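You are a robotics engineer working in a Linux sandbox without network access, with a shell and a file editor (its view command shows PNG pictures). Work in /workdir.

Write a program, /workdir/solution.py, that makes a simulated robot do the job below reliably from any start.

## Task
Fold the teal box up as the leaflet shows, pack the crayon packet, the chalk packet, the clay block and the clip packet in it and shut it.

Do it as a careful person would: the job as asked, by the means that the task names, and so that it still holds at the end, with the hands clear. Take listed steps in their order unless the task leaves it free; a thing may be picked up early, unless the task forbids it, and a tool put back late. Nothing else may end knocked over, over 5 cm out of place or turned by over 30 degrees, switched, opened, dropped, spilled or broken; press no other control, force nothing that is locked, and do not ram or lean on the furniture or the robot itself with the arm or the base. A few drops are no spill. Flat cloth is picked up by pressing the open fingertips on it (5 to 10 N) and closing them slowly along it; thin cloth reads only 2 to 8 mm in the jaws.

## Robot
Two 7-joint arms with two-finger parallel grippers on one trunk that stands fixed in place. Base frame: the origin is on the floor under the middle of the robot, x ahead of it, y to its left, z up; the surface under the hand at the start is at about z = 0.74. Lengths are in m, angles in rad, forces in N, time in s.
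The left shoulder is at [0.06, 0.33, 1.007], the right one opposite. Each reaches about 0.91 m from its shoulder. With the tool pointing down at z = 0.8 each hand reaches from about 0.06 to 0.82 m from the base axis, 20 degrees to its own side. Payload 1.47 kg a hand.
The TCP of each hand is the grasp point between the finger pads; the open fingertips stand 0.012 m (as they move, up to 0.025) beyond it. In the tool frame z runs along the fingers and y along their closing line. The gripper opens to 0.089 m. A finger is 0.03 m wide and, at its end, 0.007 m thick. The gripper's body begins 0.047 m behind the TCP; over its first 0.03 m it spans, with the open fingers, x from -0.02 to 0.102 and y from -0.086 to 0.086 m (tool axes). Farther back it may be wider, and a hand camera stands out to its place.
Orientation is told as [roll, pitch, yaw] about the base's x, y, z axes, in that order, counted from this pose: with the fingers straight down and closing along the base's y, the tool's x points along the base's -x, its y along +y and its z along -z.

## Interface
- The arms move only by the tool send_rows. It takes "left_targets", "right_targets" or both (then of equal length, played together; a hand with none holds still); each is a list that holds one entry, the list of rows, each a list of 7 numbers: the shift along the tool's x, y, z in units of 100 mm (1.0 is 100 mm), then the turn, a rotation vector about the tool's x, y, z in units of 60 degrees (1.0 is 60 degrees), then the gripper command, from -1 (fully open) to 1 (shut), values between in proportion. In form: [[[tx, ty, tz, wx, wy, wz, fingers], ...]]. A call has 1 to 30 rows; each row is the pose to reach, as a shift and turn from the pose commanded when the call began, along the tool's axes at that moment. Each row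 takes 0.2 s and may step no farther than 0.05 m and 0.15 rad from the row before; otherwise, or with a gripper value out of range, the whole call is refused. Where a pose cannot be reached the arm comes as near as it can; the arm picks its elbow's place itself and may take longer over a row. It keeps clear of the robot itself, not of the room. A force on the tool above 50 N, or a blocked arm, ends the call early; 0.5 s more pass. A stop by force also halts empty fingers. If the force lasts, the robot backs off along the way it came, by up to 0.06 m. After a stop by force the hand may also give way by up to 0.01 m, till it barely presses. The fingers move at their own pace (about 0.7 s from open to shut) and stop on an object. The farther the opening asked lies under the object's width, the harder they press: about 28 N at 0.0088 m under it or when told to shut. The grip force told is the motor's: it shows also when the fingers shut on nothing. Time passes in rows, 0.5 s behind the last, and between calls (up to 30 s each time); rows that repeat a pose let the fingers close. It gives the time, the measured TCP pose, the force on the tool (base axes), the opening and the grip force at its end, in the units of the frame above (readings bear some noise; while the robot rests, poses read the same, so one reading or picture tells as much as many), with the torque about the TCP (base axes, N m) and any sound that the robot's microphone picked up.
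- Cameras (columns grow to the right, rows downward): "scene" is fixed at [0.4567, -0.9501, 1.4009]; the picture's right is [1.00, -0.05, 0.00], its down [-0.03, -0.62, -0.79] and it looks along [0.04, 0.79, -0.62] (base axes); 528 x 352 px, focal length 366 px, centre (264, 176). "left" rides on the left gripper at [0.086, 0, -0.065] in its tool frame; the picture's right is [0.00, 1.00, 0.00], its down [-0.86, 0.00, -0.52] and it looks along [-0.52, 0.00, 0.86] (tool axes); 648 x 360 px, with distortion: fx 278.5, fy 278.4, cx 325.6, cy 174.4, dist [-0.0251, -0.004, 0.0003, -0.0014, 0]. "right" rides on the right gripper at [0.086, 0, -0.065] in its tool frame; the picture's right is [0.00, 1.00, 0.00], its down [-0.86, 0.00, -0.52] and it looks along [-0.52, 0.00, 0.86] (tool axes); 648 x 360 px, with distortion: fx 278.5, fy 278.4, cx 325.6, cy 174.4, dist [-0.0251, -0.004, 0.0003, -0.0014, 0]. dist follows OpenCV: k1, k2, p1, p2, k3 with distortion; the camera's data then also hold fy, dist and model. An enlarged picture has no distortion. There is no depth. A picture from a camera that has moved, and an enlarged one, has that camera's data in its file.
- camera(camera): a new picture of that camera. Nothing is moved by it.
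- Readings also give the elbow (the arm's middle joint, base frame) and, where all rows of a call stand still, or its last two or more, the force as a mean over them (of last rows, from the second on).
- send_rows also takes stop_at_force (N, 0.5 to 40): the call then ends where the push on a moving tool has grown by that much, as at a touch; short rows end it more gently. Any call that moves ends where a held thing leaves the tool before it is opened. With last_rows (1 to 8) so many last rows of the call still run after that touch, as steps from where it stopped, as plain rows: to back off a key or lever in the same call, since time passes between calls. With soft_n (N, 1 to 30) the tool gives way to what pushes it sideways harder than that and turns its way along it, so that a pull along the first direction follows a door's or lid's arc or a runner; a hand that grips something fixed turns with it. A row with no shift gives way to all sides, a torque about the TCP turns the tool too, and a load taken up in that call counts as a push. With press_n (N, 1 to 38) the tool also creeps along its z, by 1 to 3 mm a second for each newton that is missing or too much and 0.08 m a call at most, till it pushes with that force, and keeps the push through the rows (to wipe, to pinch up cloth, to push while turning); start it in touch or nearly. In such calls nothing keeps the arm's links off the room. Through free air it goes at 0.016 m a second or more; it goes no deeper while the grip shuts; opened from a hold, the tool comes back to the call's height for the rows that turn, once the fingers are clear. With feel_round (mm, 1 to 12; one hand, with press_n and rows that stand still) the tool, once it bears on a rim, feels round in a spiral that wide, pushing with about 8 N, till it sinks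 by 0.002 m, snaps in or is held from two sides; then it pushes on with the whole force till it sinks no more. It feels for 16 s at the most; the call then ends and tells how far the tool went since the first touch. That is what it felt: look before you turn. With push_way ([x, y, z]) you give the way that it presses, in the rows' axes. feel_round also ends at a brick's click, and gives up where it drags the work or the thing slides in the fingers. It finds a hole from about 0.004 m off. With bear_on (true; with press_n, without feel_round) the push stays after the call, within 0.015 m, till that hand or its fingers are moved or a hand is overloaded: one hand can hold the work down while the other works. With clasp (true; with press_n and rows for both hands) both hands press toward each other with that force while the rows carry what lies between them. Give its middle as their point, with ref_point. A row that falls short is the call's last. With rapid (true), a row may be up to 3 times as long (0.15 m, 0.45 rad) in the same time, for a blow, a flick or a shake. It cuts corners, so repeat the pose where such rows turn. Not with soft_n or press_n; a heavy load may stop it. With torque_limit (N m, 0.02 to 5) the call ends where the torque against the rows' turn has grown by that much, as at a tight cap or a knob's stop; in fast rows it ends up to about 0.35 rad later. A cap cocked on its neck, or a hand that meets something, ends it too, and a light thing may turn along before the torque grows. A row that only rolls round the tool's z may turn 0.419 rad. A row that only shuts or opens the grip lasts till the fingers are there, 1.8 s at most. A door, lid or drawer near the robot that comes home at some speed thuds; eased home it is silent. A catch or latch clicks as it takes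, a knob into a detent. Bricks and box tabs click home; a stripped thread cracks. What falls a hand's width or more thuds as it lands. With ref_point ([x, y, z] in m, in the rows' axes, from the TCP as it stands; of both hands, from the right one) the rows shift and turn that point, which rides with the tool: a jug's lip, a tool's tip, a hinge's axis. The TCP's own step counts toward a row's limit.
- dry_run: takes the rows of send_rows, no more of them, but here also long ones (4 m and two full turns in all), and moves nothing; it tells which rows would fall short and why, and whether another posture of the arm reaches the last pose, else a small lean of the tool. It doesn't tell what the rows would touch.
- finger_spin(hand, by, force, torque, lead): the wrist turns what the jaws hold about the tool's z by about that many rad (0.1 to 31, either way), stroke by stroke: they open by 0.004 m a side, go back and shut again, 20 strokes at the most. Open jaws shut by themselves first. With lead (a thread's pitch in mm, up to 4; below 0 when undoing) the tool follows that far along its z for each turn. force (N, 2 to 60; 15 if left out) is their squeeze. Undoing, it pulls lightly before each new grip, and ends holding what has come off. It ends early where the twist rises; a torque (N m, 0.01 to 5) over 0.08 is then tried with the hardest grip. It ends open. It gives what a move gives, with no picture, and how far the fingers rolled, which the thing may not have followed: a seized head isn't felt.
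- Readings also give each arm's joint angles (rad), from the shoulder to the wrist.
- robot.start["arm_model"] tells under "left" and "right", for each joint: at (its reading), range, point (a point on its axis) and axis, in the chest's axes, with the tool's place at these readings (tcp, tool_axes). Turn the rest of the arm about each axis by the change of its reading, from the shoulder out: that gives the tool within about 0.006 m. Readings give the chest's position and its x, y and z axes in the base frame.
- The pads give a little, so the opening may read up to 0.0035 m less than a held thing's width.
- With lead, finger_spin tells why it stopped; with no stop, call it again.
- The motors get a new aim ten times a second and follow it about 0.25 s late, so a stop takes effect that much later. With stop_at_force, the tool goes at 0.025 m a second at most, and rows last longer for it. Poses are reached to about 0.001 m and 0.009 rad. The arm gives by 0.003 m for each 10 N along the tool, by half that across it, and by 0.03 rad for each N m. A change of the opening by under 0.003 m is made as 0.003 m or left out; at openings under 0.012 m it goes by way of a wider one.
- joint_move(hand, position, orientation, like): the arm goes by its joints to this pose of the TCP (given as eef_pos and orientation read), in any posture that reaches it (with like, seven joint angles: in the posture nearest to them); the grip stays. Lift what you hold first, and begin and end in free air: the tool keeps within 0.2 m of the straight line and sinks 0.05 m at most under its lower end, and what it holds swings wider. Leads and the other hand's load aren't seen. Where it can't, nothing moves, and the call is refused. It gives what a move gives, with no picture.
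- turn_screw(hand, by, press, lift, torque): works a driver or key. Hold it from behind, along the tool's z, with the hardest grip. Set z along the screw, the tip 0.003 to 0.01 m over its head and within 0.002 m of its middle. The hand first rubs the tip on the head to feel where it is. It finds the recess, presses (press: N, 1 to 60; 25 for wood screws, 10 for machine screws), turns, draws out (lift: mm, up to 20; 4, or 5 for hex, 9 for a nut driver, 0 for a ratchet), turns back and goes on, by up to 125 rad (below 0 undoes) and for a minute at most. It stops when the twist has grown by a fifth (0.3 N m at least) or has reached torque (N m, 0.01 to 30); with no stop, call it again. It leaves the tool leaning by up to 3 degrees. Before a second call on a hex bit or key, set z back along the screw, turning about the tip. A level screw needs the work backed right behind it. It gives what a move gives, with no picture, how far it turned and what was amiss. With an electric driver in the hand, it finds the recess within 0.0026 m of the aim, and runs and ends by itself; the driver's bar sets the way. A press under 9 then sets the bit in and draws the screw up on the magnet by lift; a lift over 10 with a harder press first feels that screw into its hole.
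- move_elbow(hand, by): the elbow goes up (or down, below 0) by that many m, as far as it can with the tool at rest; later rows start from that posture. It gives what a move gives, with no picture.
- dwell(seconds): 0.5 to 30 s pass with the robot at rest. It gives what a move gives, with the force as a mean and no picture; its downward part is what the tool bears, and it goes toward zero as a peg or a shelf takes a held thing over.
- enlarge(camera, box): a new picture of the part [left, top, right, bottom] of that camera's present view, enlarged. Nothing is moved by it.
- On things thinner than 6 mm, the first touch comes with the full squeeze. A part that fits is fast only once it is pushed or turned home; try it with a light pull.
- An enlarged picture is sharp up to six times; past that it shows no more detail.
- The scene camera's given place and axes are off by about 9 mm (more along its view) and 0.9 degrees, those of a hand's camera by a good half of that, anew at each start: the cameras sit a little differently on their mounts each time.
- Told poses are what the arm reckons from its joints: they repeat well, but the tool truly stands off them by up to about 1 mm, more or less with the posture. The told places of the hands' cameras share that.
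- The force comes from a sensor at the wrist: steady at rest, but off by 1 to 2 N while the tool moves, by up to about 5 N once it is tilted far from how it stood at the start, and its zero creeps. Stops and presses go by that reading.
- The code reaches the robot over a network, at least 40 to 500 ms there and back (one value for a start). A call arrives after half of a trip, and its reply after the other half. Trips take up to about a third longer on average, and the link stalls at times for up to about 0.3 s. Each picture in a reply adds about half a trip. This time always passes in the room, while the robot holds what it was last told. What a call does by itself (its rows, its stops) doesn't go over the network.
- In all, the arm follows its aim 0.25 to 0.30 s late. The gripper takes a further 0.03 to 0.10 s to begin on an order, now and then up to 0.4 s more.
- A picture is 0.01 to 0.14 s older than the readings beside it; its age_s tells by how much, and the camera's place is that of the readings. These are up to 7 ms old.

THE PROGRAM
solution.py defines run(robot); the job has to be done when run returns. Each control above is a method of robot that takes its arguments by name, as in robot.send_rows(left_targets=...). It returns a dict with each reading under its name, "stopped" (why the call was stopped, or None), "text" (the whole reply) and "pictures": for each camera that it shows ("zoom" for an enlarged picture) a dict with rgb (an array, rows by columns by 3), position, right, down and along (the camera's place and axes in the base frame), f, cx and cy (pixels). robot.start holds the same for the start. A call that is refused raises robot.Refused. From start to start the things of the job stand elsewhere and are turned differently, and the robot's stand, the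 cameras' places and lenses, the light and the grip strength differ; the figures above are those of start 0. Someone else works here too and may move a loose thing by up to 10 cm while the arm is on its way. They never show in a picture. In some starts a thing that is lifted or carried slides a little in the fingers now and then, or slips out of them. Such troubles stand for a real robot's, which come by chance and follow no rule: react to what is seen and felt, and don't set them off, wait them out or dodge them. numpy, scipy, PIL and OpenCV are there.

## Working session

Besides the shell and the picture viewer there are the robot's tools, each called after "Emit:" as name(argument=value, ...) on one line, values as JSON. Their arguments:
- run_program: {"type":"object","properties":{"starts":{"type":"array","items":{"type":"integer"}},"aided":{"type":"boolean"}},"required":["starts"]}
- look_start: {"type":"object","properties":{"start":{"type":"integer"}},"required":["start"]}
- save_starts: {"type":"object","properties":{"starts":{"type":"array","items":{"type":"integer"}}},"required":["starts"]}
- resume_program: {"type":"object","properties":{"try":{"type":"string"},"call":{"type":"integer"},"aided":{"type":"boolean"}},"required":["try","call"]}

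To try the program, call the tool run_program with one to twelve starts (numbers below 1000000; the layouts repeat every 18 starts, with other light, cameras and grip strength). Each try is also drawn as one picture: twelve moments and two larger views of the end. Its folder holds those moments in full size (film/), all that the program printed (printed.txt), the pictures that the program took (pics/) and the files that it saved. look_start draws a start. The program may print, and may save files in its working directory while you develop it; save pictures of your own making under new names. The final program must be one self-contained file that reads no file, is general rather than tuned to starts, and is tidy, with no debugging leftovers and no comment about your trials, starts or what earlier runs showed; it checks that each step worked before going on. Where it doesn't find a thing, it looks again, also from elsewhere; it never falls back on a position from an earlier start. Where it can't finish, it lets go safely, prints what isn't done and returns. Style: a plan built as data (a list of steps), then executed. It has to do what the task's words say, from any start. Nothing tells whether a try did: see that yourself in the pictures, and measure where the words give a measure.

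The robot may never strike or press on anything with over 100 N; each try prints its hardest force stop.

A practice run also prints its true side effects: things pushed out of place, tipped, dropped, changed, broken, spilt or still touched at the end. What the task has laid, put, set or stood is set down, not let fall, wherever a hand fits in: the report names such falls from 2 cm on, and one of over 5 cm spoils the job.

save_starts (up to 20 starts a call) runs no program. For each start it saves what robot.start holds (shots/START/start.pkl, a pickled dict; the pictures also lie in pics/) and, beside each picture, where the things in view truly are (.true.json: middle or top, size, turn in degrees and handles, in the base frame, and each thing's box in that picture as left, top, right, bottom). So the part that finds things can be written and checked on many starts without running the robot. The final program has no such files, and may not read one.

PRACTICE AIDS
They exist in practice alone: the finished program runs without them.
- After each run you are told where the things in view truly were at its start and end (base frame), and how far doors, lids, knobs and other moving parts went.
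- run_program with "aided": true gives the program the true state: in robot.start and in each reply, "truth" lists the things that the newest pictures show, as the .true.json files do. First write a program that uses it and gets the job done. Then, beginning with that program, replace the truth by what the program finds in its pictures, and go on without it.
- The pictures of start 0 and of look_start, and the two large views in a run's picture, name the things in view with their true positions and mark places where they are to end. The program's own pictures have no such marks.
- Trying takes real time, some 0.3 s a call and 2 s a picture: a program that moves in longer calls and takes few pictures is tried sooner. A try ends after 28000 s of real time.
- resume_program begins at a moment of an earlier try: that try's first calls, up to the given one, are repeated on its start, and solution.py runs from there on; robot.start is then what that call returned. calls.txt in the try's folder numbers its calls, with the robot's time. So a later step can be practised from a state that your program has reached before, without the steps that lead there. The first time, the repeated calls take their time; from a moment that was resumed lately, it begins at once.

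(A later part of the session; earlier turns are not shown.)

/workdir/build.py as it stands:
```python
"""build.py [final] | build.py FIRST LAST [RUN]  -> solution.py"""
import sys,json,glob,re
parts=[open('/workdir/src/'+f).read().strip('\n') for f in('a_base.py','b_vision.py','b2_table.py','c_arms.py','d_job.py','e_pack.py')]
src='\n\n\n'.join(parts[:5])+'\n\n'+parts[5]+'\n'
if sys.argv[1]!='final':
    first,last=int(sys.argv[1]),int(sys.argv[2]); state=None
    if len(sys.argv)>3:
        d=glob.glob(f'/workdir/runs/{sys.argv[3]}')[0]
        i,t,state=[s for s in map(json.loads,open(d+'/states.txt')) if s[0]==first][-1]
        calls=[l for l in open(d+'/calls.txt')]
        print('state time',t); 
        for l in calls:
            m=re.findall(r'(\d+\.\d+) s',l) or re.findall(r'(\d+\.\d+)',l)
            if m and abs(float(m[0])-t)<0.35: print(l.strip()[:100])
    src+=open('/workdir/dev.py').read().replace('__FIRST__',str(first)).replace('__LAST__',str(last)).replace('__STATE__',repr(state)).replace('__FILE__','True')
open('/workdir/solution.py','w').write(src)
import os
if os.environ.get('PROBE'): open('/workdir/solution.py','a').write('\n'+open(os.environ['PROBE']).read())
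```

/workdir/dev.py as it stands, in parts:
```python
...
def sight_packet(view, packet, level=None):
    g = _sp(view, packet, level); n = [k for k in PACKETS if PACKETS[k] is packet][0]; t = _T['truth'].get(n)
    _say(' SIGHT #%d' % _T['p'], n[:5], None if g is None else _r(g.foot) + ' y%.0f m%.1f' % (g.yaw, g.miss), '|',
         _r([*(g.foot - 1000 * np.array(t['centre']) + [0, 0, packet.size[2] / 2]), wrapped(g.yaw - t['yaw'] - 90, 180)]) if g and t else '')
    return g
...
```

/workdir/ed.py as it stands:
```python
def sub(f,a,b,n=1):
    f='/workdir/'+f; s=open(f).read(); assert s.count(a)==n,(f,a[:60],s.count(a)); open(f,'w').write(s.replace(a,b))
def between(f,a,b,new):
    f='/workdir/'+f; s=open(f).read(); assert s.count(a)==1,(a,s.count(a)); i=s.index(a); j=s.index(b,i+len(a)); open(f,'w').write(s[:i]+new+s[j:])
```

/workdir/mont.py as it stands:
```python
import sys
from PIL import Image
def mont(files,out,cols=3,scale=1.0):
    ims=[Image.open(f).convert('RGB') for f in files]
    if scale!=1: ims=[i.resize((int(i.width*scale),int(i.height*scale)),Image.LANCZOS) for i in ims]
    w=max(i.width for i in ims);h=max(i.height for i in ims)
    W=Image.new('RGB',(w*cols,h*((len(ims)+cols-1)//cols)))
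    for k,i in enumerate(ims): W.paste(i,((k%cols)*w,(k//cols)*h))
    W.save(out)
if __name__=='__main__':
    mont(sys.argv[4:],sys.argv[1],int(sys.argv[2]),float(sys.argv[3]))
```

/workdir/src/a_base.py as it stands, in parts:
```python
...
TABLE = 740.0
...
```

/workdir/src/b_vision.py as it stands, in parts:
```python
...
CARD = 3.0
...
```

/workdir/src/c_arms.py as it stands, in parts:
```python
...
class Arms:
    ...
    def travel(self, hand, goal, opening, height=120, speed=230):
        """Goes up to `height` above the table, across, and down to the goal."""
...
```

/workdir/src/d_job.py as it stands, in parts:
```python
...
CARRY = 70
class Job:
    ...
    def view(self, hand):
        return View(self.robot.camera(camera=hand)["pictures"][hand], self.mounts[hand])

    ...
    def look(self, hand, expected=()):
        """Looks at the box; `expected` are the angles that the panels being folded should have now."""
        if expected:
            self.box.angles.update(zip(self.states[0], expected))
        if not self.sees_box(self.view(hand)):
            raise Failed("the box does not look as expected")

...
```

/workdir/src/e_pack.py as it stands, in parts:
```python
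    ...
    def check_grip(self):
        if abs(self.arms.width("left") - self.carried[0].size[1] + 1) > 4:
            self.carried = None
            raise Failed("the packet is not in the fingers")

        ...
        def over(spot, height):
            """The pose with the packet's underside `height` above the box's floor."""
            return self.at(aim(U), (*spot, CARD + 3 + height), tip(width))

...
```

View /workdir/runs/048_start9/film.png

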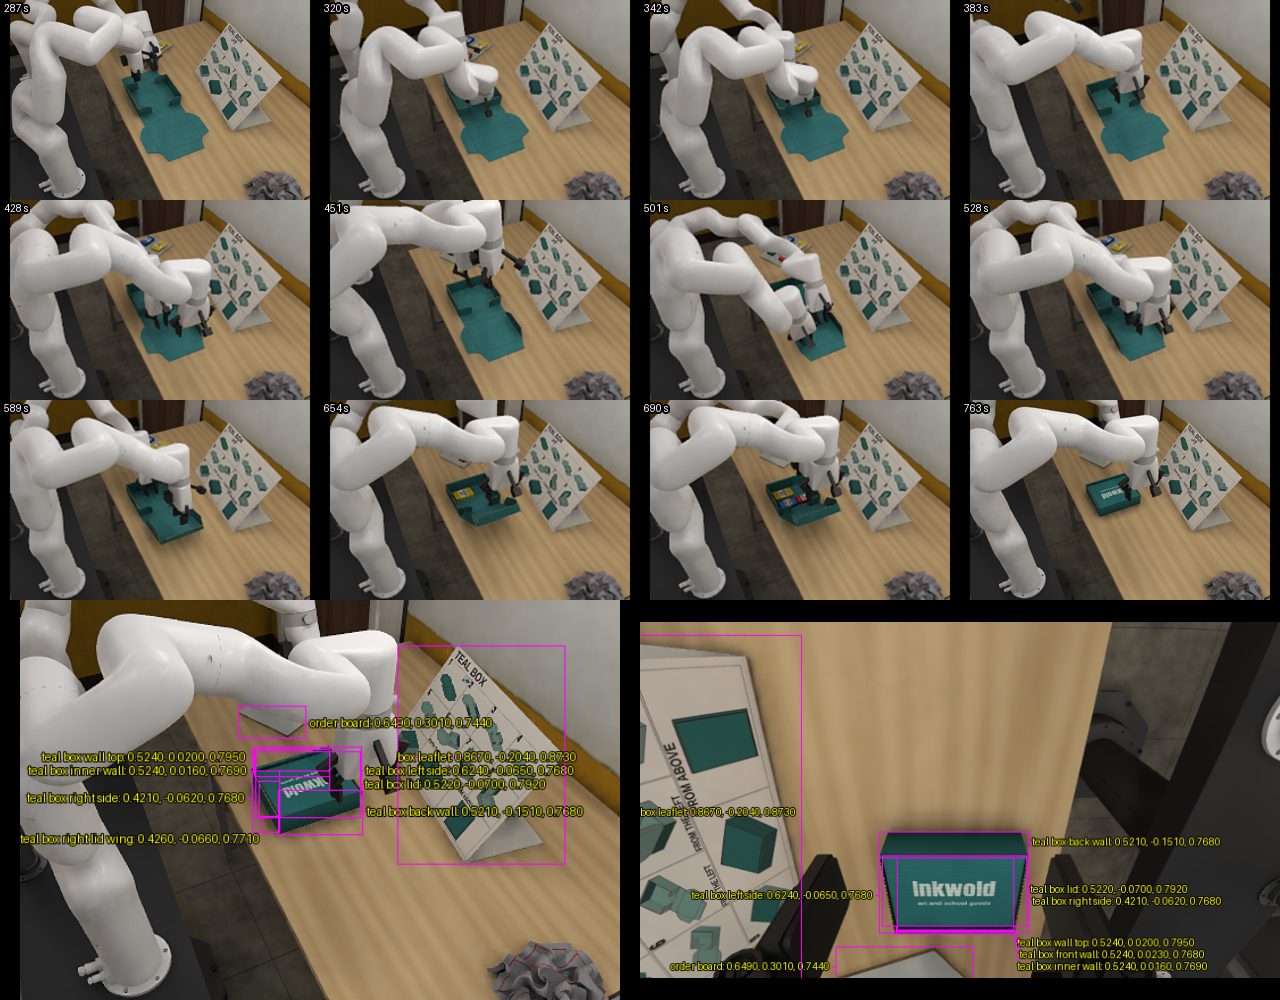

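```bash
cd /workdir && ls runs/048_start9/pics | grep png | tr '\n' ' '; cd runs/048_start9/pics; f=($(ls *.png)); python3 /workdir/mont.py /workdir/v/m.png 3 0.66 ${f[0]} ${f[1]} ${f[2]} ${f[3]} ${f[4]} ${f[17]} ${f[18]} ${f[19]} ${f[20]} ${f[21]} ${f[11]} ${f[12]}
```

```text
352_left.png 354_left.png 360_left.png 362_left.png 368_left.png 370_left.png 372_left.png 377_left.png 380_left.png 386_left.png 388_left.png 390_left.png 395_left.png 397_left.png 404_left.png 406_left.png 408_left.png 413_left.png 415_left.png 421_left.png 423_left.png 439_left.png 
```

View /workdir/v/m.png

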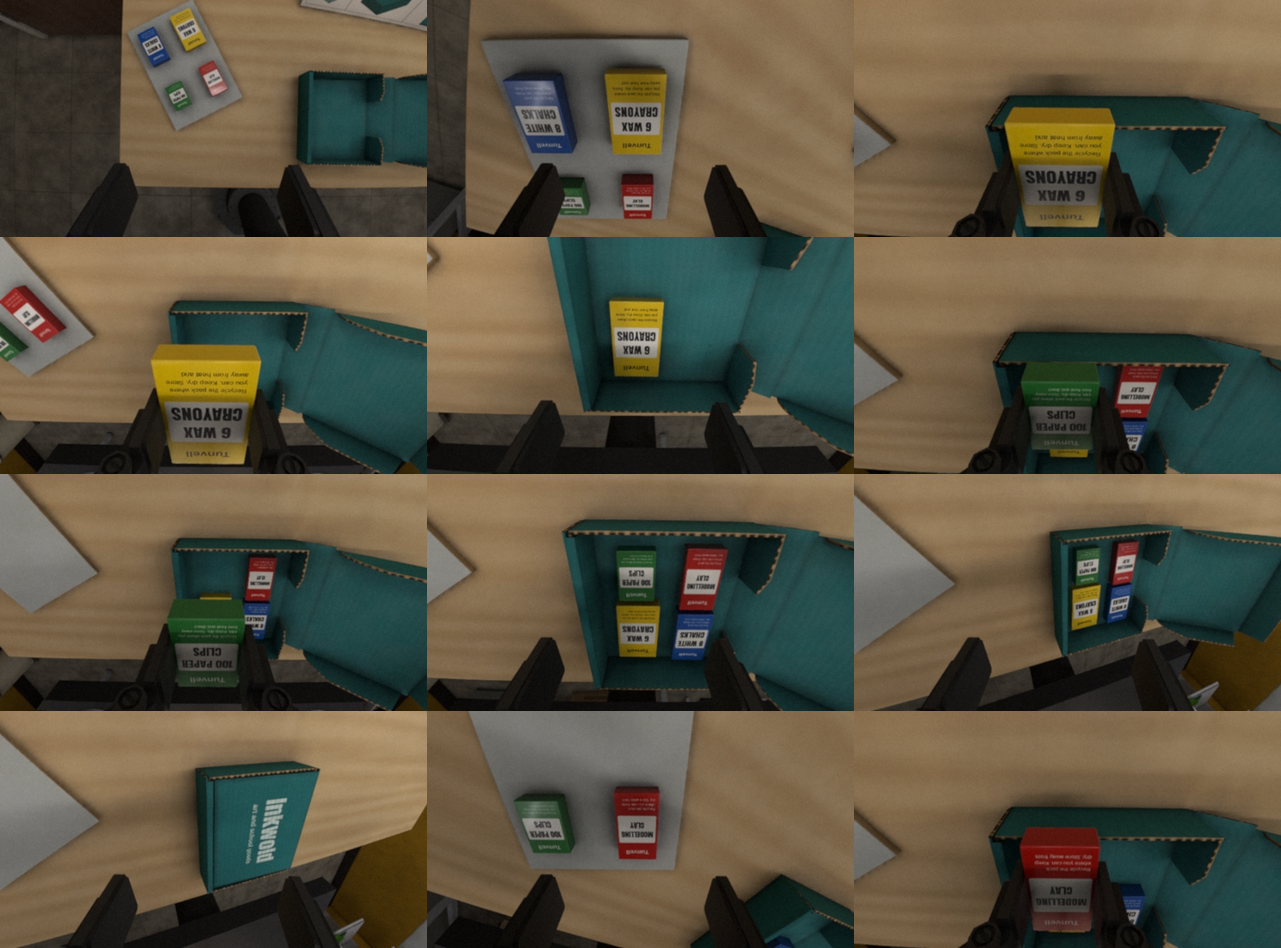

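```bash
cd /workdir && python3 - <<'E'
from ed import *
f='src/e_pack.py'
between(f,'        for height in (CARRY, 180):','        slipped =','''        hover = over((0, 140), CARRY)
        self.arms.travel(hand, hover, width - 10, height=hover[2, 3] - TABLE)
        self.check_grip()
        self.look("right")
        held = sight_packet(self.view(hand), packet, TABLE + CARD + CARRY)
''')
E
sed -n '/def pack/,/shutting/p' src/e_pack.py; python3 build.py 0 21; nproc
```

```text
    def pack(self, name):
        """Takes a packet from where it lies and sets it down at its place in the box."""
        hand, packet = "left", PACKETS[name]
        width = packet.size[1]

        def over(spot, height):
            """The pose with the packet's underside `height` above the box's floor."""
            return self.at(aim(U), (*spot, CARD + 3 + height), tip(width))

        seen = self.find_packet(packet)
        if self.is_packed(packet, seen):
            return
        self.pick(packet, seen)
        hover = over((0, 140), CARRY)
        self.arms.travel(hand, hover, width - 10, height=hover[2, 3] - TABLE)
        self.check_grip()
        self.look("right")
        held = sight_packet(self.view(hand), packet, TABLE + CARD + CARRY)
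        slipped = (held.foot - hover[:3, 3]) @ hover[:3, 0] if held and held.miss < 2.5 else 0
        spot = np.subtract(packet.slot, (np.clip(slipped, -25, 25), 0))
        self.follow(hand, [(over(spot, CARRY), width - 10)], speed=120)
        self.check_grip()
        self.set_down(over(spot, -3))
        seen = sight_packet(self.view(hand), packet, TABLE + CARD)
        if seen is None or not self.is_packed(packet, seen):
            raise Failed(f"the {name} does not lie at its place")

    # ------------------------------------------------------------ shutting
2
```

Emit:
run_program(starts=[8,11,13,1,3,16], aided=true)

```text
start 8: the program ran to its end; ended at 1083 s after 494 calls; force stops 3, the hardest at 50 N; side effects: none; picture: runs/049_start8/film.png
truly, at the start (base frame, m): teal box middle [0.392, -0.173, 0.741], turned -172.0 degrees; crayon packet middle [0.466, 0.224, 0.757], turned 129.0 degrees; teal box inside top [0.392, -0.175, 0.743], turned -172.0 degrees; chalk packet middle [0.41, 0.294, 0.759], turned 129.0 degrees; clay block middle [0.365, 0.143, 0.758], turned 129.0 degrees; clip packet middle [0.308, 0.213, 0.758], turned 129.0 degrees; order board middle [0.387, 0.219, 0.744], turned 129.0 degrees; teal box front wall middle [0.376, -0.061, 0.741], turned to -0.0 degrees (shut 90.0, open 0.0); teal box wall top middle [0.372, -0.031, 0.741], turned to -0.0 degrees (shut 90.0, open 0.0); teal box inner wall middle [0.368, -0.002, 0.741], turned to -0.0 degrees (shut 90.0, open 0.0); teal box left front ear middle [0.503, -0.044, 0.741], turned to -0.0 degrees (shut 90.0, open 0.0); teal box right front ear middle [0.25, -0.079, 0.741], turned to -0.0 degrees (shut 90.0, open 0.0); teal box left side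 middle [0.519, -0.155, 0.741], turned to 0.0 degrees (shut 90.0, open 0.0); teal box right side middle [0.265, -0.191, 0.741], turned to 0.0 degrees (shut 90.0, open 0.0); teal box back wall middle [0.408, -0.285, 0.741], turned to -0.0 degrees (shut 90.0, open 0.0); teal box left back ear middle [0.534, -0.267, 0.741], turned to 0.0 degrees (shut 90.0, open 0.0)
truly, at the end (base frame, m): teal box middle [0.433, -0.101, 0.741], turned -177.0 degrees; crayon packet middle [0.468, 0.225, 0.757], turned 128.0 degrees; teal box inside top [0.433, -0.103, 0.743], turned -177.0 degrees; chalk packet middle [0.41, 0.294, 0.759], turned 129.0 degrees; clay block middle [0.365, 0.143, 0.758], turned 129.0 degrees; clip packet middle [0.308, 0.213, 0.758], turned 129.0 degrees; teal box lid flap middle [0.448, -0.355, 0.895], turned to 62.2 degrees (shut 90.0, open 0.0); order board middle [0.387, 0.219, 0.744], turned 129.0 degrees; teal box lid middle [0.444, -0.295, 0.823], turned to 2.2 degrees (shut 90.0, open 0.0); teal box left lid wing middle [0.54, -0.279, 0.841], turned to 92.2 degrees (shut 90.0, open 0.0); teal box right lid wing middle [0.349, -0.29, 0.841], turned to 95.5 degrees (shut 90.0, open 0.0); teal box back wall middle [0.439, -0.209, 0.757], turned to 35.9 degrees (shut 90.0, open 0.0); teal box left back ear middle [0.51, -0.181, 0.769], turned to 88.1 degrees (shut 90.0, open 0.0); teal box right back ear middle [0.366, -0.19, 0.768], turned to 87.8 degrees (shut 90.0, open 0.0); box leaflet middle [0.692, -0.287, 0.873], turned -87.0 degrees; teal box wall top middle [0.428, -0.018, 0.795], turned to 86.1 degrees (shut 90.0, open 0.0)
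truly, parts that move: teal box front wall turns from 90 (shut) to 0 (open) degrees: -0 at the start, -0.2 to 90.5 on the way, 89.5 at the end; teal box wall top turns from 90 (shut) to 0 (open) degrees: -0 at the start, -0.3 to 97.1 on the way, 86.1 at the end; teal box inner wall turns from 90 (shut) to 0 (open) degrees: -0 at the start, -1.6 to 108.9 on the way, 93.1 at the end; teal box left front ear turns from 90 (shut) to 0 (open) degrees: -0 at the start, -27.9 to 148.2 on the way, 89.6 at the end; teal box right front ear turns from 90 (shut) to 0 (open) degrees: -0 at the start, -53.5 to 148.1 on the way, 89.6 at the end; teal box left side turns from 90 (shut) to 0 (open) degrees: 0 at the start, 0 to 146.7 on the way, 89 at the end; teal box right side turns from 90 (shut) to 0 (open) degrees: 0 at the start, 0 to 153.3 on the way, 90.2 at the end; teal box back wall turns from 90 (shut) to 0 (open) degrees: -0 at the start, -0.9 to 90.5 on the way, 35.9 at the end
Could not fold the right side up: the box does not look as expected
Could not pack the crayon packet: the box does not look as expected
Could not pack the crayon packet: the box does not look as expected
Could not pack the crayon packet: the box does not look as expected
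Could not pack the crayon packet: the box does not look as expected
Not done: pack the crayon packet, pack the chalk packet, pack the clay block, pack the clip packet, shut the lid

start 11: the program ran to its end; ended at 1207 s after 514 calls; force stops 0; side effects: none; picture: runs/049_start11/film.png
truly, at the start (base frame, m): teal box middle [0.49, -0.276, 0.741], turned 180.0 degrees; crayon packet middle [0.437, 0.079, 0.757], turned -88.0 degrees; teal box inside top [0.49, -0.277, 0.743], turned 180.0 degrees; chalk packet middle [0.441, -0.011, 0.759], turned -88.0 degrees; clay block middle [0.567, 0.084, 0.758], turned -88.0 degrees; clip packet middle [0.571, -0.006, 0.758], turned -88.0 degrees; teal box right side middle [0.362, -0.275, 0.741], turned to 0.0 degrees (shut 90.0, open 0.0); order board middle [0.504, 0.036, 0.744], turned -88.0 degrees; teal box right front ear middle [0.362, -0.162, 0.741], turned to -0.0 degrees (shut 90.0, open 0.0); teal box right back ear middle [0.361, -0.387, 0.741], turned to 0.0 degrees (shut 90.0, open 0.0); teal box front wall middle [0.49, -0.162, 0.741], turned to -0.0 degrees (shut 90.0, open 0.0); teal box wall top middle [0.49, -0.132, 0.741], turned to -0.0 degrees (shut 90.0, open 0.0); teal box back wall middle [0.489, -0.389, 0.741], turned to -0.0 degrees (shut 90.0, open 0.0); teal box inner wall middle [0.491, -0.103, 0.741], turned to -0.0 degrees (shut 90.0, open 0.0); teal box left side middle [0.618, -0.276, 0.741], turned to 0.0 degrees (shut 90.0, open 0.0); teal box right lid wing middle [0.371, -0.5, 0.741], turned to 0.0 degrees (shut 90.0, open 0.0)
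truly, at the end (base frame, m): teal box middle [0.397, -0.192, 0.742], turned -179.0 degrees; crayon packet middle [0.437, 0.079, 0.757], turned -88.0 degrees; teal box inside top [0.397, -0.194, 0.743], turned -179.0 degrees; chalk packet middle [0.441, -0.011, 0.759], turned -88.0 degrees; clay block middle [0.567, 0.084, 0.758], turned -88.0 degrees; clip packet middle [0.571, -0.006, 0.758], turned -88.0 degrees; teal box wall top middle [0.396, -0.109, 0.795], turned to 84.4 degrees (shut 90.0, open 0.0); teal box front wall middle [0.396, -0.105, 0.768], turned to 89.5 degrees (shut 90.0, open 0.0); teal box inner wall middle [0.396, -0.112, 0.769], turned to 94.8 degrees (shut 90.0, open 0.0); teal box lid middle [0.401, -0.413, 0.741], turned to 0.0 degrees (shut 90.0, open 0.0); teal box left lid wing middle [0.497, -0.415, 0.762], turned to 93.3 degrees (shut 90.0, open 0.0); teal box back wall middle [0.399, -0.305, 0.741], turned to -0.0 degrees (shut 90.0, open 0.0); teal box lid flap middle [0.402, -0.517, 0.742], turned to 0.1 degrees (shut 90.0, open 0.0); teal box right lid wing middle [0.283, -0.419, 0.742], turned to 0.3 degrees (shut 90.0, open 0.0); teal box right back ear middle [0.326, -0.278, 0.768], turned to 87.4 degrees (shut 90.0, open 0.0); teal box left back ear middle [0.471, -0.275, 0.769], turned to 87.6 degrees (shut 90.0, open 0.0)
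truly, parts that move: teal box right side turns from 90 (shut) to 0 (open) degrees: 0 at the start, 0 to 155.4 on the way, 90.1 at the end; teal box right front ear turns from 90 (shut) to 0 (open) degrees: -0 at the start, -60.6 to 148.1 on the way, 89.6 at the end; teal box right back ear turns from 90 (shut) to 0 (open) degrees: 0 at the start, -60.5 to 150.7 on the way, 87.4 at the end; teal box front wall turns from 90 (shut) to 0 (open) degrees: -0 at the start, -0.1 to 90.5 on the way, 89.5 at the end; teal box wall top turns from 90 (shut) to 0 (open) degrees: -0 at the start, -0.3 to 96.8 on the way, 84.4 at the end; teal box back wall turns from 90 (shut) to 0 (open) degrees: -0 at the start, -1.4 to 1.7 on the way, -0 at the end; teal box inner wall turns from 90 (shut) to 0 (open) degrees: -0 at the start, -2.9 to 109.7 on the way, 94.8 at the end; teal box left side turns from 90 (shut) to 0 (open) degrees: 0 at the start, 0 to 143.5 on the way, 88.9 at the end
Could not slide the blank clear: the box does not slide into place
Could not slide the box within reach: the box does not slide into place
Could not slide the box within reach: the box does not slide into place
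Could not slide the box within reach: the box does not slide into place
Could not slide the box within reach: the box does not slide into place
Not done: slide the box within reach, fold the right wing, fold the flap, fold the back wall up, pack the crayon packet, pack the chalk packet, pack the clay block, pack the clip packet, shut the lid

start 13: the program ran to its end; ended at 950 s after 465 calls; force stops 0; side effects: none; picture: runs/049_start13/film.png
truly, at the start (base frame, m): teal box middle [0.571, -0.254, 0.741], turned -169.0 degrees; crayon packet middle [0.702, 0.025, 0.757], turned 91.0 degrees; teal box inside top [0.571, -0.256, 0.743], turned -169.0 degrees; chalk packet middle [0.701, 0.115, 0.759], turned 91.0 degrees; clay block middle [0.572, 0.024, 0.758], turned 91.0 degrees; clip packet middle [0.571, 0.114, 0.758], turned 91.0 degrees; teal box right front ear middle [0.424, -0.169, 0.741], turned to -0.0 degrees (shut 90.0, open 0.0); teal box right side middle [0.445, -0.279, 0.741], turned to 0.0 degrees (shut 90.0, open 0.0); teal box front wall middle [0.549, -0.143, 0.741], turned to -0.0 degrees (shut 90.0, open 0.0); teal box wall top middle [0.543, -0.114, 0.741], turned to -0.0 degrees (shut 90.0, open 0.0); teal box inner wall middle [0.538, -0.085, 0.741], turned to -0.0 degrees (shut 90.0, open 0.0); order board middle [0.636, 0.069, 0.744], turned 91.0 degrees; teal box right back ear middle [0.467, -0.389, 0.741], turned to 0.0 degrees (shut 90.0, open 0.0); teal box back wall middle [0.593, -0.365, 0.741], turned to -0.0 degrees (shut 90.0, open 0.0); teal box left front ear middle [0.675, -0.119, 0.741], turned to -0.0 degrees (shut 90.0, open 0.0); teal box left side middle [0.697, -0.229, 0.741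], turned to 0.0 degrees (shut 90.0, open 0.0)
truly, at the end (base frame, m): teal box middle [0.481, -0.145, 0.741], turned -180.0 degrees; teal box wall top middle [0.481, -0.061, 0.795], turned to 83.5 degrees (shut 90.0, open 0.0); teal box front wall middle [0.481, -0.058, 0.768], turned to 89.5 degrees (shut 90.0, open 0.0); teal box inner wall middle [0.481, -0.065, 0.769], turned to 95.6 degrees (shut 90.0, open 0.0); teal box lid flap middle [0.481, -0.07, 0.767], turned to 85.7 degrees (shut 90.0, open 0.0); teal box lid middle [0.481, -0.152, 0.792], turned to 94.1 degrees (shut 90.0, open 0.0); teal box left lid wing middle [0.575, -0.149, 0.771], turned to 99.9 degrees (shut 90.0, open 0.0); teal box left side middle [0.583, -0.145, 0.768], turned to 89.6 degrees (shut 90.0, open 0.0); order board middle [0.636, 0.069, 0.744], turned 91.0 degrees; teal box right side middle [0.38, -0.145, 0.768], turned to 90.2 degrees (shut 90.0, open 0.0); teal box back wall middle [0.481, -0.232, 0.768], turned to 87.8 degrees (shut 90.0, open 0.0); box leaflet middle [0.859, -0.26, 0.873], turned -81.0 degrees
truly, parts that move: teal box right front ear turns from 90 (shut) to 0 (open) degrees: -0 at the start, -61.8 to 148.1 on the way, 89.6 at the end; teal box right side turns from 90 (shut) to 0 (open) degrees: 0 at the start, 0 to 155.8 on the way, 90.2 at the end; teal box front wall turns from 90 (shut) to 0 (open) degrees: -0 at the start, -0.1 to 90.5 on the way, 89.5 at the end; teal box wall top turns from 90 (shut) to 0 (open) degrees: -0 at the start, -0.3 to 97.7 on the way, 83.5 at the end; teal box inner wall turns from 90 (shut) to 0 (open) degrees: -0 at the start, -0.6 to 109.1 on the way, 95.6 at the end; teal box right back ear turns from 90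 (shut) to 0 (open) degrees: 0 at the start, -61.8 to 150.2 on the way, 89.5 at the end; teal box back wall turns from 90 (shut) to 0 (open) degrees: -0 at the start, -1.5 to 90.5 on the way, 87.8 at the end; teal box left front ear turns from 90 (shut) to 0 (open) degrees: -0 at the start, -24 to 148.9 on the way, 89.6 at the end
Could not fold the left wing: the left wing stands at only 88 degrees
Could not fold the right wing: the holding hand does not press
The box is folded, packed and shut.

start 1: the program ran to its end; ended at 1204 s after 573 calls; force stops 0; side effects: none; picture: runs/049_start1/film.png
truly, at the start (base frame, m): teal box middle [0.495, -0.277, 0.741], turned -152.0 degrees; crayon packet middle [0.661, 0.21, 0.757], turned -175.0 degrees; teal box inside top [0.495, -0.278, 0.743], turned -152.0 degrees; chalk packet middle [0.572, 0.202, 0.759], turned -175.0 degrees; clay block middle [0.674, 0.081, 0.758], turned -175.0 degrees; clip packet middle [0.584, 0.072, 0.758], turned -175.0 degrees; teal box left side middle [0.608, -0.216, 0.741], turned to 0.0 degrees (shut 90.0, open 0.0); teal box left front ear middle [0.554, -0.117, 0.741], turned to -0.0 degrees (shut 90.0, open 0.0); teal box front wall middle [0.441, -0.177, 0.741], turned to -0.0 degrees (shut 90.0, open 0.0); teal box left back ear middle [0.661, -0.315, 0.741], turned to 0.0 degrees (shut 90.0, open 0.0); teal box wall top middle [0.427, -0.15, 0.741], turned to -0.0 degrees (shut 90.0, open 0.0); teal box inner wall middle [0.413, -0.124, 0.741], turned to -0.0 degrees (shut 90.0, open 0.0); teal box back wall middle [0.548, -0.376, 0.741], turned to -0.0 degrees (shut 90.0, open 0.0); box leaflet middle [0.832, -0.285, 0.873], turned -77.0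 degrees; order board middle [0.623, 0.141, 0.744], turned -175.0 degrees; teal box right side middle [0.382, -0.337, 0.741], turned to 0.0 degrees (shut 90.0, open 0.0)
truly, at the end (base frame, m): teal box wall top middle [0.423, -0.042, 0.795], turned to 84.6 degrees (shut 90.0, open 0.0); order board middle [0.623, 0.141, 0.744], turned -175.0 degrees; teal box front wall middle [0.422, -0.039, 0.768], turned to 89.5 degrees (shut 90.0, open 0.0); teal box inner wall middle [0.423, -0.046, 0.769], turned to 94.6 degrees (shut 90.0, open 0.0); teal box lid flap middle [0.424, -0.051, 0.766], turned to 85.2 degrees (shut 90.0, open 0.0); teal box back wall middle [0.445, -0.212, 0.768], turned to 87.8 degrees (shut 90.0, open 0.0); teal box left side middle [0.534, -0.112, 0.768], turned to 89.7 degrees (shut 90.0, open 0.0); teal box left lid wing middle [0.53, -0.117, 0.77], turned to 91.4 degrees (shut 90.0, open 0.0); teal box lid middle [0.435, -0.132, 0.791], turned to 94.5 degrees (shut 90.0, open 0.0); teal box right side middle [0.333, -0.138, 0.768], turned to 90.1 degrees (shut 90.0, open 0.0); box leaflet middle [0.832, -0.285, 0.873], turned -77.0 degrees
truly, parts that move: teal box left side turns from 90 (shut) to 0 (open) degrees: 0 at the start, 0 to 143.3 on the way, 89.7 at the end; teal box left front ear turns from 90 (shut) to 0 (open) degrees: -0 at the start, -19.7 to 148.4 on the way, 89.6 at the end; teal box front wall turns from 90 (shut) to 0 (open) degrees: -0 at the start, -0.1 to 90.5 on the way, 89.5 at the end; teal box left back ear turns from 90 (shut) to 0 (open) degrees: 0 at the start, -19.6 to 150 on the way, 89.7 at the end; teal box wall top turns from 90 (shut) to 0 (open) degrees: -0 at the start, -0.3 to 96.4 on the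 way, 84.6 at the end; teal box inner wall turns from 90 (shut) to 0 (open) degrees: -0 at the start, -0.6 to 109.2 on the way, 94.6 at the end; teal box back wall turns from 90 (shut) to 0 (open) degrees: -0 at the start, -1.3 to 90.5 on the way, 87.8 at the end; teal box right side turns from 90 (shut) to 0 (open) degrees: 0 at the start, 0 to 157 on the way, 90.1 at the end
Could not slide the box within reach: the box does not slide into place
Could not fold the right wing: the right wing stands at only 19 degrees
Could not shut the lid: the box does not look as expected
Could not shut the lid: the box does not look as expected
Could not shut the lid: row 1 steps farther than a row can; nothing moved
Could not shut the lid: the box does not look as expected
Not done: shut the lid

start 3: the program ran to its end; ended at 1030 s after 442 calls; force stops 0; side effects: none; picture: runs/049_start3/film.png
truly, at the start (base frame, m): teal box middle [0.457, -0.299, 0.741], turned 148.0 degrees; crayon packet middle [0.696, 0.048, 0.757], turned 79.0 degrees; teal box inside top [0.456, -0.301, 0.743], turned 148.0 degrees; chalk packet middle [0.713, 0.137, 0.759], turned 79.0 degrees; clay block middle [0.569, 0.073, 0.758], turned 79.0 degrees; clip packet middle [0.586, 0.162, 0.758], turned 79.0 degrees; teal box front wall middle [0.518, -0.203, 0.741], turned to -0.0 degrees (shut 90.0, open 0.0); teal box wall top middle [0.533, -0.178, 0.741], turned to -0.0 degrees (shut 90.0, open 0.0); teal box right side middle [0.349, -0.231, 0.741], turned to 0.0 degrees (shut 90.0, open 0.0); teal box right front ear middle [0.409, -0.136, 0.741], turned to 0.0 degrees (shut 90.0, open 0.0); teal box inner wall middle [0.549, -0.153, 0.741], turned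 to -0.0 degrees (shut 90.0, open 0.0); teal box back wall middle [0.397, -0.395, 0.741], turned to -0.0 degrees (shut 90.0, open 0.0); teal box left side middle [0.566, -0.367, 0.741], turned to -0.0 degrees (shut 90.0, open 0.0); teal box left front ear middle [0.626, -0.272, 0.741], turned to -0.0 degrees (shut 90.0, open 0.0); teal box right back ear middle [0.289, -0.326, 0.741], turned to 0.0 degrees (shut 90.0, open 0.0); teal box left back ear middle [0.506, -0.463, 0.741], turned to 0.0 degrees (shut 90.0, open 0.0)
truly, at the end (base frame, m): teal box wall top middle [0.468, -0.021, 0.795], turned to 85.7 degrees (shut 90.0, open 0.0); teal box front wall middle [0.468, -0.017, 0.768], turned to 89.5 degrees (shut 90.0, open 0.0); teal box inner wall middle [0.468, -0.025, 0.769], turned to 93.5 degrees (shut 90.0, open 0.0); teal box lid flap middle [0.468, -0.029, 0.766], turned to 85.2 degrees (shut 90.0, open 0.0); teal box lid middle [0.468, -0.111, 0.791], turned to 94.6 degrees (shut 90.0, open 0.0); teal box left side middle [0.57, -0.104, 0.768], turned to 89.7 degrees (shut 90.0, open 0.0); teal box left lid wing middle [0.565, -0.108, 0.77], turned to 90.3 degrees (shut 90.0, open 0.0); order board middle [0.641, 0.105, 0.744], turned 79.0 degrees; teal box right side middle [0.367, -0.105, 0.768], turned to 89.9 degrees (shut 90.0, open 0.0); teal box back wall middle [0.469, -0.192, 0.768], turned to 87.8 degrees (shut 90.0, open 0.0); box leaflet middle [0.832, -0.333, 0.873], turned -93.0 degrees
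truly, parts that move: teal box front wall turns from 90 (shut) to 0 (open) degrees: -0 at the start, -0.7 to 90.5 on the way, 89.5 at the end; teal box wall top turns from 90 (shut) to 0 (open) degrees: -0 at the start, -0.2 to 96.6 on the way, 85.7 at the end; teal box right side turns from 90 (shut) to 0 (open) degrees: 0 at the start, 0 to 154.3 on the way, 89.9 at the end; teal box right front ear turns from 90 (shut) to 0 (open) degrees: 0 at the start, -57.1 to 148.8 on the way, 89.6 at the end; teal box inner wall turns from 90 (shut) to 0 (open) degrees: -0 at the start, -1.4 to 109 on the way, 93.5 at the end; teal box back wall turns from 90 (shut) to 0 (open) degrees: -0 at the start, -1.5 to 90.5 on the way, 87.8 at the end; teal box left side turns from 90 (shut) to 0 (open) degrees: -0 at the start, -0 to 145.2 on the way, 89.7 at the end; teal box left front ear turns from 90 (shut) to 0 (open) degrees: -0 at the start, -24.7 to 149.2 on the way, 89.6 at the end
Could not slide the blank clear: the box does not slide into place
The box is folded, packed and shut.

start 16: the program ran to its end; ended at 913 s after 436 calls; force stops 0; side effects: none; picture: runs/049_start16/film.png
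truly, at the start (base frame, m): teal box middle [0.508, -0.237, 0.741], turned 149.0 degrees; crayon packet middle [0.68, 0.138, 0.757], turned 95.0 degrees; teal box inside top [0.507, -0.239, 0.743], turned 149.0 degrees; chalk packet middle [0.672, 0.228, 0.759], turned 95.0 degrees; clay block middle [0.551, 0.127, 0.758], turned 95.0 degrees; clip packet middle [0.543, 0.216, 0.758], turned 95.0 degrees; teal box right side middle [0.398, -0.172, 0.741], turned to 0.0 degrees (shut 90.0, open 0.0); teal box right front ear middle [0.455, -0.075, 0.741], turned to -0.0 degrees (shut 90.0, open 0.0); teal box right back ear middle [0.34, -0.269, 0.741], turned to 0.0 degrees (shut 90.0, open 0.0); teal box front wall middle [0.566, -0.14, 0.741], turned to -0.0 degrees (shut 90.0, open 0.0); teal box wall top middle [0.581, -0.114, 0.741], turned to -0.0 degrees (shut 90.0, open 0.0); teal box back wall middle [0.45, -0.335, 0.741], turned to -0.0 degrees (shut 90.0, open 0.0); teal box inner wall middle [0.596, -0.089, 0.741], turned to -0.0 degrees (shut 90.0, open 0.0); order board middle [0.612, 0.177, 0.744], turned 95.0 degrees; teal box left side middle [0.618, -0.303, 0.741], turned to 0.0 degrees (shut 90.0, open 0.0); teal box right lid wing middle [0.292, -0.37, 0.741], turned to 0.0 degrees (shut 90.0, open 0.0)
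truly, at the end (base frame, m): teal box wall top middle [0.481, -0.015, 0.795], turned to 85.7 degrees (shut 90.0, open 0.0); teal box front wall middle [0.481, -0.012, 0.768], turned to 89.5 degrees (shut 90.0, open 0.0); teal box inner wall middle [0.481, -0.019, 0.769], turned to 93.5 degrees (shut 90.0, open 0.0); teal box lid middle [0.478, -0.104, 0.791], turned to 92.8 degrees (shut 90.0, open 0.0); teal box left lid wing middle [0.575, -0.104, 0.77], turned to 90.5 degrees (shut 90.0, open 0.0); teal box left side middle [0.58, -0.102, 0.768], turned to 89.5 degrees (shut 90.0, open 0.0); order board middle [0.612, 0.177, 0.744], turned 95.0 degrees; teal box right side middle [0.377, -0.096, 0.768], turned to 89.9 degrees (shut 90.0, open 0.0); teal box back wall middle [0.476, -0.185, 0.768], turned to 89.5 degrees (shut 90.0, open 0.0); box leaflet middle [0.819, -0.183, 0.873], turned -93.0 degrees
truly, parts that move: teal box right side turns from 90 (shut) to 0 (open) degrees: 0 at the start, 0 to 150.3 on the way, 89.9 at the end; teal box right front ear turns from 90 (shut) to 0 (open) degrees: -0 at the start, -42.5 to 148.6 on the way, 89.6 at the end; teal box right back ear turns from 90 (shut) to 0 (open) degrees: 0 at the start, -42.5 to 150.4 on the way, 89.6 at the end; teal box front wall turns from 90 (shut) to 0 (open) degrees: -0 at the start, -0.1 to 90.1 on the way, 89.5 at the end; teal box wall top turns from 90 (shut) to 0 (open) degrees: -0 at the start, -0.2 to 96.8 on the way, 85.7 at the end; teal box back wall turns from 90 (shut) to 0 (open) degrees: -0 at the start, -0.5 to 90.5 on the way, 89.5 at the end; teal box inner wall turns from 90 (shut) to 0 (open) degrees: -0 at the start, -3.2 to 109.8 on the way, 93.5 at the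 end; teal box left side turns from 90 (shut) to 0 (open) degrees: 0 at the start, 0 to 144.1 on the way, 89.5 at the end
Could not slide the blank clear: the box does not slide into place
The box is folded, packed and shut.
```

```bash
cd /workdir; cat > lg.sh <<'E'
#!/bin/bash
# lg.sh RUN [FROM TO]: short log, or the full log between two times
if [ -z "$2" ]; then grep -E "FAILED|BADLOOK|out of reach|50 N|short" runs/$1/log.txt | cut -c1-150; grep STEP runs/$1/log.txt | awk '{printf "%s@%s ", $3, $1}'; echo
else awk -v a=$2 -v b=$3 '$1>=a && $1<=b' runs/$1/log.txt | grep -vE "_go_on|held thing|release:" | cut -c1-150; fi
E
chmod +x lg.sh; for s in 8 11 13 1 3 16; do echo "== $s"; ./lg.sh 049_start$s; done
```

```text
== 8
 141     >> right hand out of reach, approached as far as the arm can: row 4 (row 4: the arm would meet the robot's body; short by 0.004 m and 0.0 rad
 155     >> right hand out of reach, approached as far as the arm can: row 5 (row 5: joint 4, 7 at its end (1 is at the shoulder); short by 0.015 m an
 156     >> right hand out of reach, approached as far as the arm can: row 1 (row 1: the arm would meet the robot's body; short by 0.008 m and 0.0 rad
 166     >> stopped in row 5 (left hand): the force on the tool passed its limit at 50 N (the readings are from after the stop); the commanded pose is
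 175  BADLOOK #16 380.0 -176.7 6.5 | -52.0 -0.7 0.5 | e1.90 n51 m20805 rs120/12 rfe-18/-0 rbe-20/0
 175  BADLOOK #16 401.7 -190.8 15.3 | -30.3 -14.8 9.3 | e1.32 n46 m6803 rs68/12 rfe-20/-0 rbe-15/0
 175 FAILED 2 Failed('the box does not look as expected')
 626     >> stopped in row 16 (right hand): the force on the tool passed its limit at 50 N (the readings are from after the stop); the commanded pose 
 646     >> stopped in row 14 (right hand): the force on the tool passed its limit at 50 N (the readings are from after the stop); the commanded pose 
 938  BADLOOK #65 433.7 -100.0 3.2 | 0.7 1.0 0.2 | e0.72 n203 m5592 bw37/36 l1/2
 938  BADLOOK #65 433.7 -100.0 3.2 | 0.7 1.0 0.2 | e0.72 n203 m5592 bw37/36 l1/2
 938 FAILED 16 Failed('the box does not look as expected')
 981  BADLOOK #70 433.5 -99.8 3.2 | 0.5 1.2 0.2 | e0.73 n199 m5596 
 981  BADLOOK #70 433.4 -99.8 3.2 | 0.4 1.2 0.2 | e0.73 n199 m5596 
 981 FAILED 16 Failed('the box does not look as expected')
1024  BADLOOK #75 433.5 -100.2 3.3 | 0.5 0.8 0.3 | e0.73 n198 m5599 
1024  BADLOOK #75 433.5 -100.2 3.3 | 0.5 0.8 0.3 | e0.73 n199 m5599 
1024 FAILED 16 Failed('the box does not look as expected')
1065  BADLOOK #80 433.9 -100.8 3.3 | 0.9 0.2 0.3 | e0.73 n200 m5611 
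1065  BADLOOK #80 433.9 -100.8 3.3 | 0.9 0.2 0.3 | e0.73 n200 m5611 
1065 FAILED 16 Failed('the box does not look as expected')
0@0 1@40 2@127 2@267 3@315 4@363 5@409 6@436 7@477 8@522 9@569 10@607 11@674 12@720 13@774 14@820 15@864 16@925 16@968 16@1012 16@1053 
== 11
 158 FAILED 1 Failed('the box does not slide into place')
 771 FAILED 12 Failed('the box does not slide into place')
0@0 1@41 1@184 2@187 3@237 4@288 5@335 6@362 7@405 8@452 9@500 10@541 11@594 12@640 
== 13
 516 FAILED 11 Failed('the left wing stands at only 88 degrees')
 644     >> left hand out of reach, approached as far as the arm can: row 12 (row 12: the arm is stretched; short by 0.018 m and 0.087 rad)
 645     >> left hand out of reach, approached as far as the arm can: row 3 (row 3: the arm is stretched; short by 0.012 m and 0.017 rad)
 647     >> left hand out of reach, approached as far as the arm can: row 5 (row 5: the arm is stretched; short by 0.006 m and 0.0 rad)
 650     >> left hand out of reach, approached as far as the arm can: row 13 (row 13: the arm is stretched; short by 0.006 m and 0.0 rad)
 650 FAILED 13 Failed('the holding hand does not press')
 654     >> left hand out of reach, approached as far as the arm can: row 1 (row 1: the arm is stretched; short by 0.012 m and 0.0 rad)
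 680     >> left hand out of reach, approached as far as the arm can: row 12 (row 12: the arm is stretched; short by 0.013 m and 0.052 rad)
 683     >> left hand out of reach, approached as far as the arm can: row 4 (row 4: the arm is stretched; short by 0.012 m and 0.017 rad)
 685     >> left hand out of reach, approached as far as the arm can: row 5 (row 5: the arm is stretched; short by 0.005 m and 0.0 rad)
 720     >> left hand out of reach, approached as far as the arm can: row 2 (row 2: the arm is stretched; short by 0.012 m and 0.0 rad)
0@0 1@37 2@106 3@150 4@196 5@241 6@268 7@307 8@349 9@391 10@427 11@475 11@542 12@574 13@638 13@674 14@718 15@758 16@813 17@835 18@858 19@883 20@905 
== 1
  70  BADLOOK #10 469.6 -254.4 -5.6 | -5.4 5.6 -23.6 | e2.60 n32 m26289 
 649 FAILED 12 Failed('the box does not slide into place')
 722     >> right hand out of reach, approached as far as the arm can: row 3 (row 3: the arm would meet the robot's body; short by 0.012 m and 0.017 r
 723     >> right hand out of reach, approached as far as the arm can: row 2 (row 2: the arm would meet the robot's body; short by 0.013 m and 0.035 r
 737  BADLOOK #53 432.2 -130.9 12.4 | -16.8 -3.9 0.4 | e3.39 n30 m7144 rw120/14
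 737 FAILED 13 Failed('the right wing stands at only 19 degrees')
1123  BADLOOK #90 434.8 -125.8 7.1 | 0.8 -0.8 0.1 | e2.01 n66 m0 
1123  BADLOOK #90 434.8 -125.9 7.0 | 0.8 -0.9 0.0 | e2.01 n66 m0 
1123 FAILED 20 Failed('the box does not look as expected')
1145  BADLOOK #93 434.6 -125.6 7.1 | 0.6 -0.6 0.1 | e2.43 n64 m0 
1145  BADLOOK #93 434.6 -126.0 7.0 | 0.6 -1.0 0.0 | e2.46 n65 m0 
1145 FAILED 20 Failed('the box does not look as expected')
1159  BADLOOK #95 434.7 -112.7 187.2 | 0.7 12.3 -179.8 | e14.64 n29 m1796 
1159  BADLOOK #95 438.0 -164.3 6.7 | 4.0 -39.3 -0.3 | e4.38 n26 m6647 
1164  BADLOOK #97 435.6 -123.5 187.4 | 1.6 1.5 -179.6 | e29.70 n23 m0 
1164  BADLOOK #97 434.3 -128.5 179.9 | 0.3 -3.5 172.9 | e29.96 n1 m0 bw50/88 l45/94
1175     >> right hand out of reach, approached as far as the arm can: row 12 (row 12: the arm would meet the other arm; short by 0.028 m and 0.105 ra
1176     >> left hand out of reach, approached as far as the arm can: row 1 (row 1: the arm would meet the other arm; short by 0.019 m and 0.14 rad)
1176 FAILED 20 Refused('row 1 steps farther than a row can; nothing moved')
1197  BADLOOK #102 433.5 -126.7 6.9 | -0.5 -1.7 -0.1 | e2.10 n79 m0 l95/94
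1197  BADLOOK #102 434.4 -126.1 7.0 | 0.4 -1.1 0.0 | e1.79 n66 m0 
1197 FAILED 20 Failed('the box does not look as expected')
0@0 1@39 2@131 3@177 4@226 5@269 6@295 7@335 8@378 9@422 10@457 11@489 12@534 12@673 13@695 13@822 14@869 15@911 16@967 17@992 18@1021 19@1051 20@1079 20@1142 20@1175 20@1194 
== 3
  46     >> left hand out of reach, approached as far as the arm can: row 3 (row 3: the arm is stretched; short by 0.006 m and 0.035 rad)
 100  BADLOOK #11 429.0 -216.5 355.0 | -27.0 1.5 7.0 | e1.33 n56 m6489 
 182 FAILED 1 Failed('the box does not slide into place')
0@0 1@43 1@233 2@237 3@287 4@339 5@388 6@418 7@461 8@508 9@557 10@598 11@632 12@680 13@712 14@759 15@806 16@866 17@893 18@922 19@950 20@981 
== 16
  40     >> left hand out of reach, approached as far as the arm can: row 4 (row 4: the arm is stretched; short by 0.014 m and 0.087 rad)
  67  BADLOOK #10 456.0 -168.7 356.2 | -49.0 19.3 13.2 | e1.65 n32 m19065 
  90  BADLOOK #11 473.1 -172.0 352.9 | -27.9 7.0 6.9 | e1.60 n63 m11013 
 112  BADLOOK #12 471.2 -170.2 353.7 | -27.8 6.8 6.7 | e1.52 n65 m10796 
 134  BADLOOK #13 471.8 -170.0 353.5 | -26.2 7.0 6.5 | e3.68 n65 m9871 
 155  BADLOOK #14 469.1 -170.1 354.2 | -26.9 5.9 6.2 | e1.53 n66 m9943 
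 171 FAILED 1 Failed('the box does not slide into place')
 216  BADLOOK #18 486.6 -166.1 352.0 | -5.4 2.9 1.0 | e1.68 n92 m0 
0@0 1@38 1@216 2@219 3@263 4@309 5@352 6@378 7@417 8@459 9@502 10@537 11@544 12@588 13@641 14@683 15@723 16@778 17@800 18@823 19@847 20@869 
```

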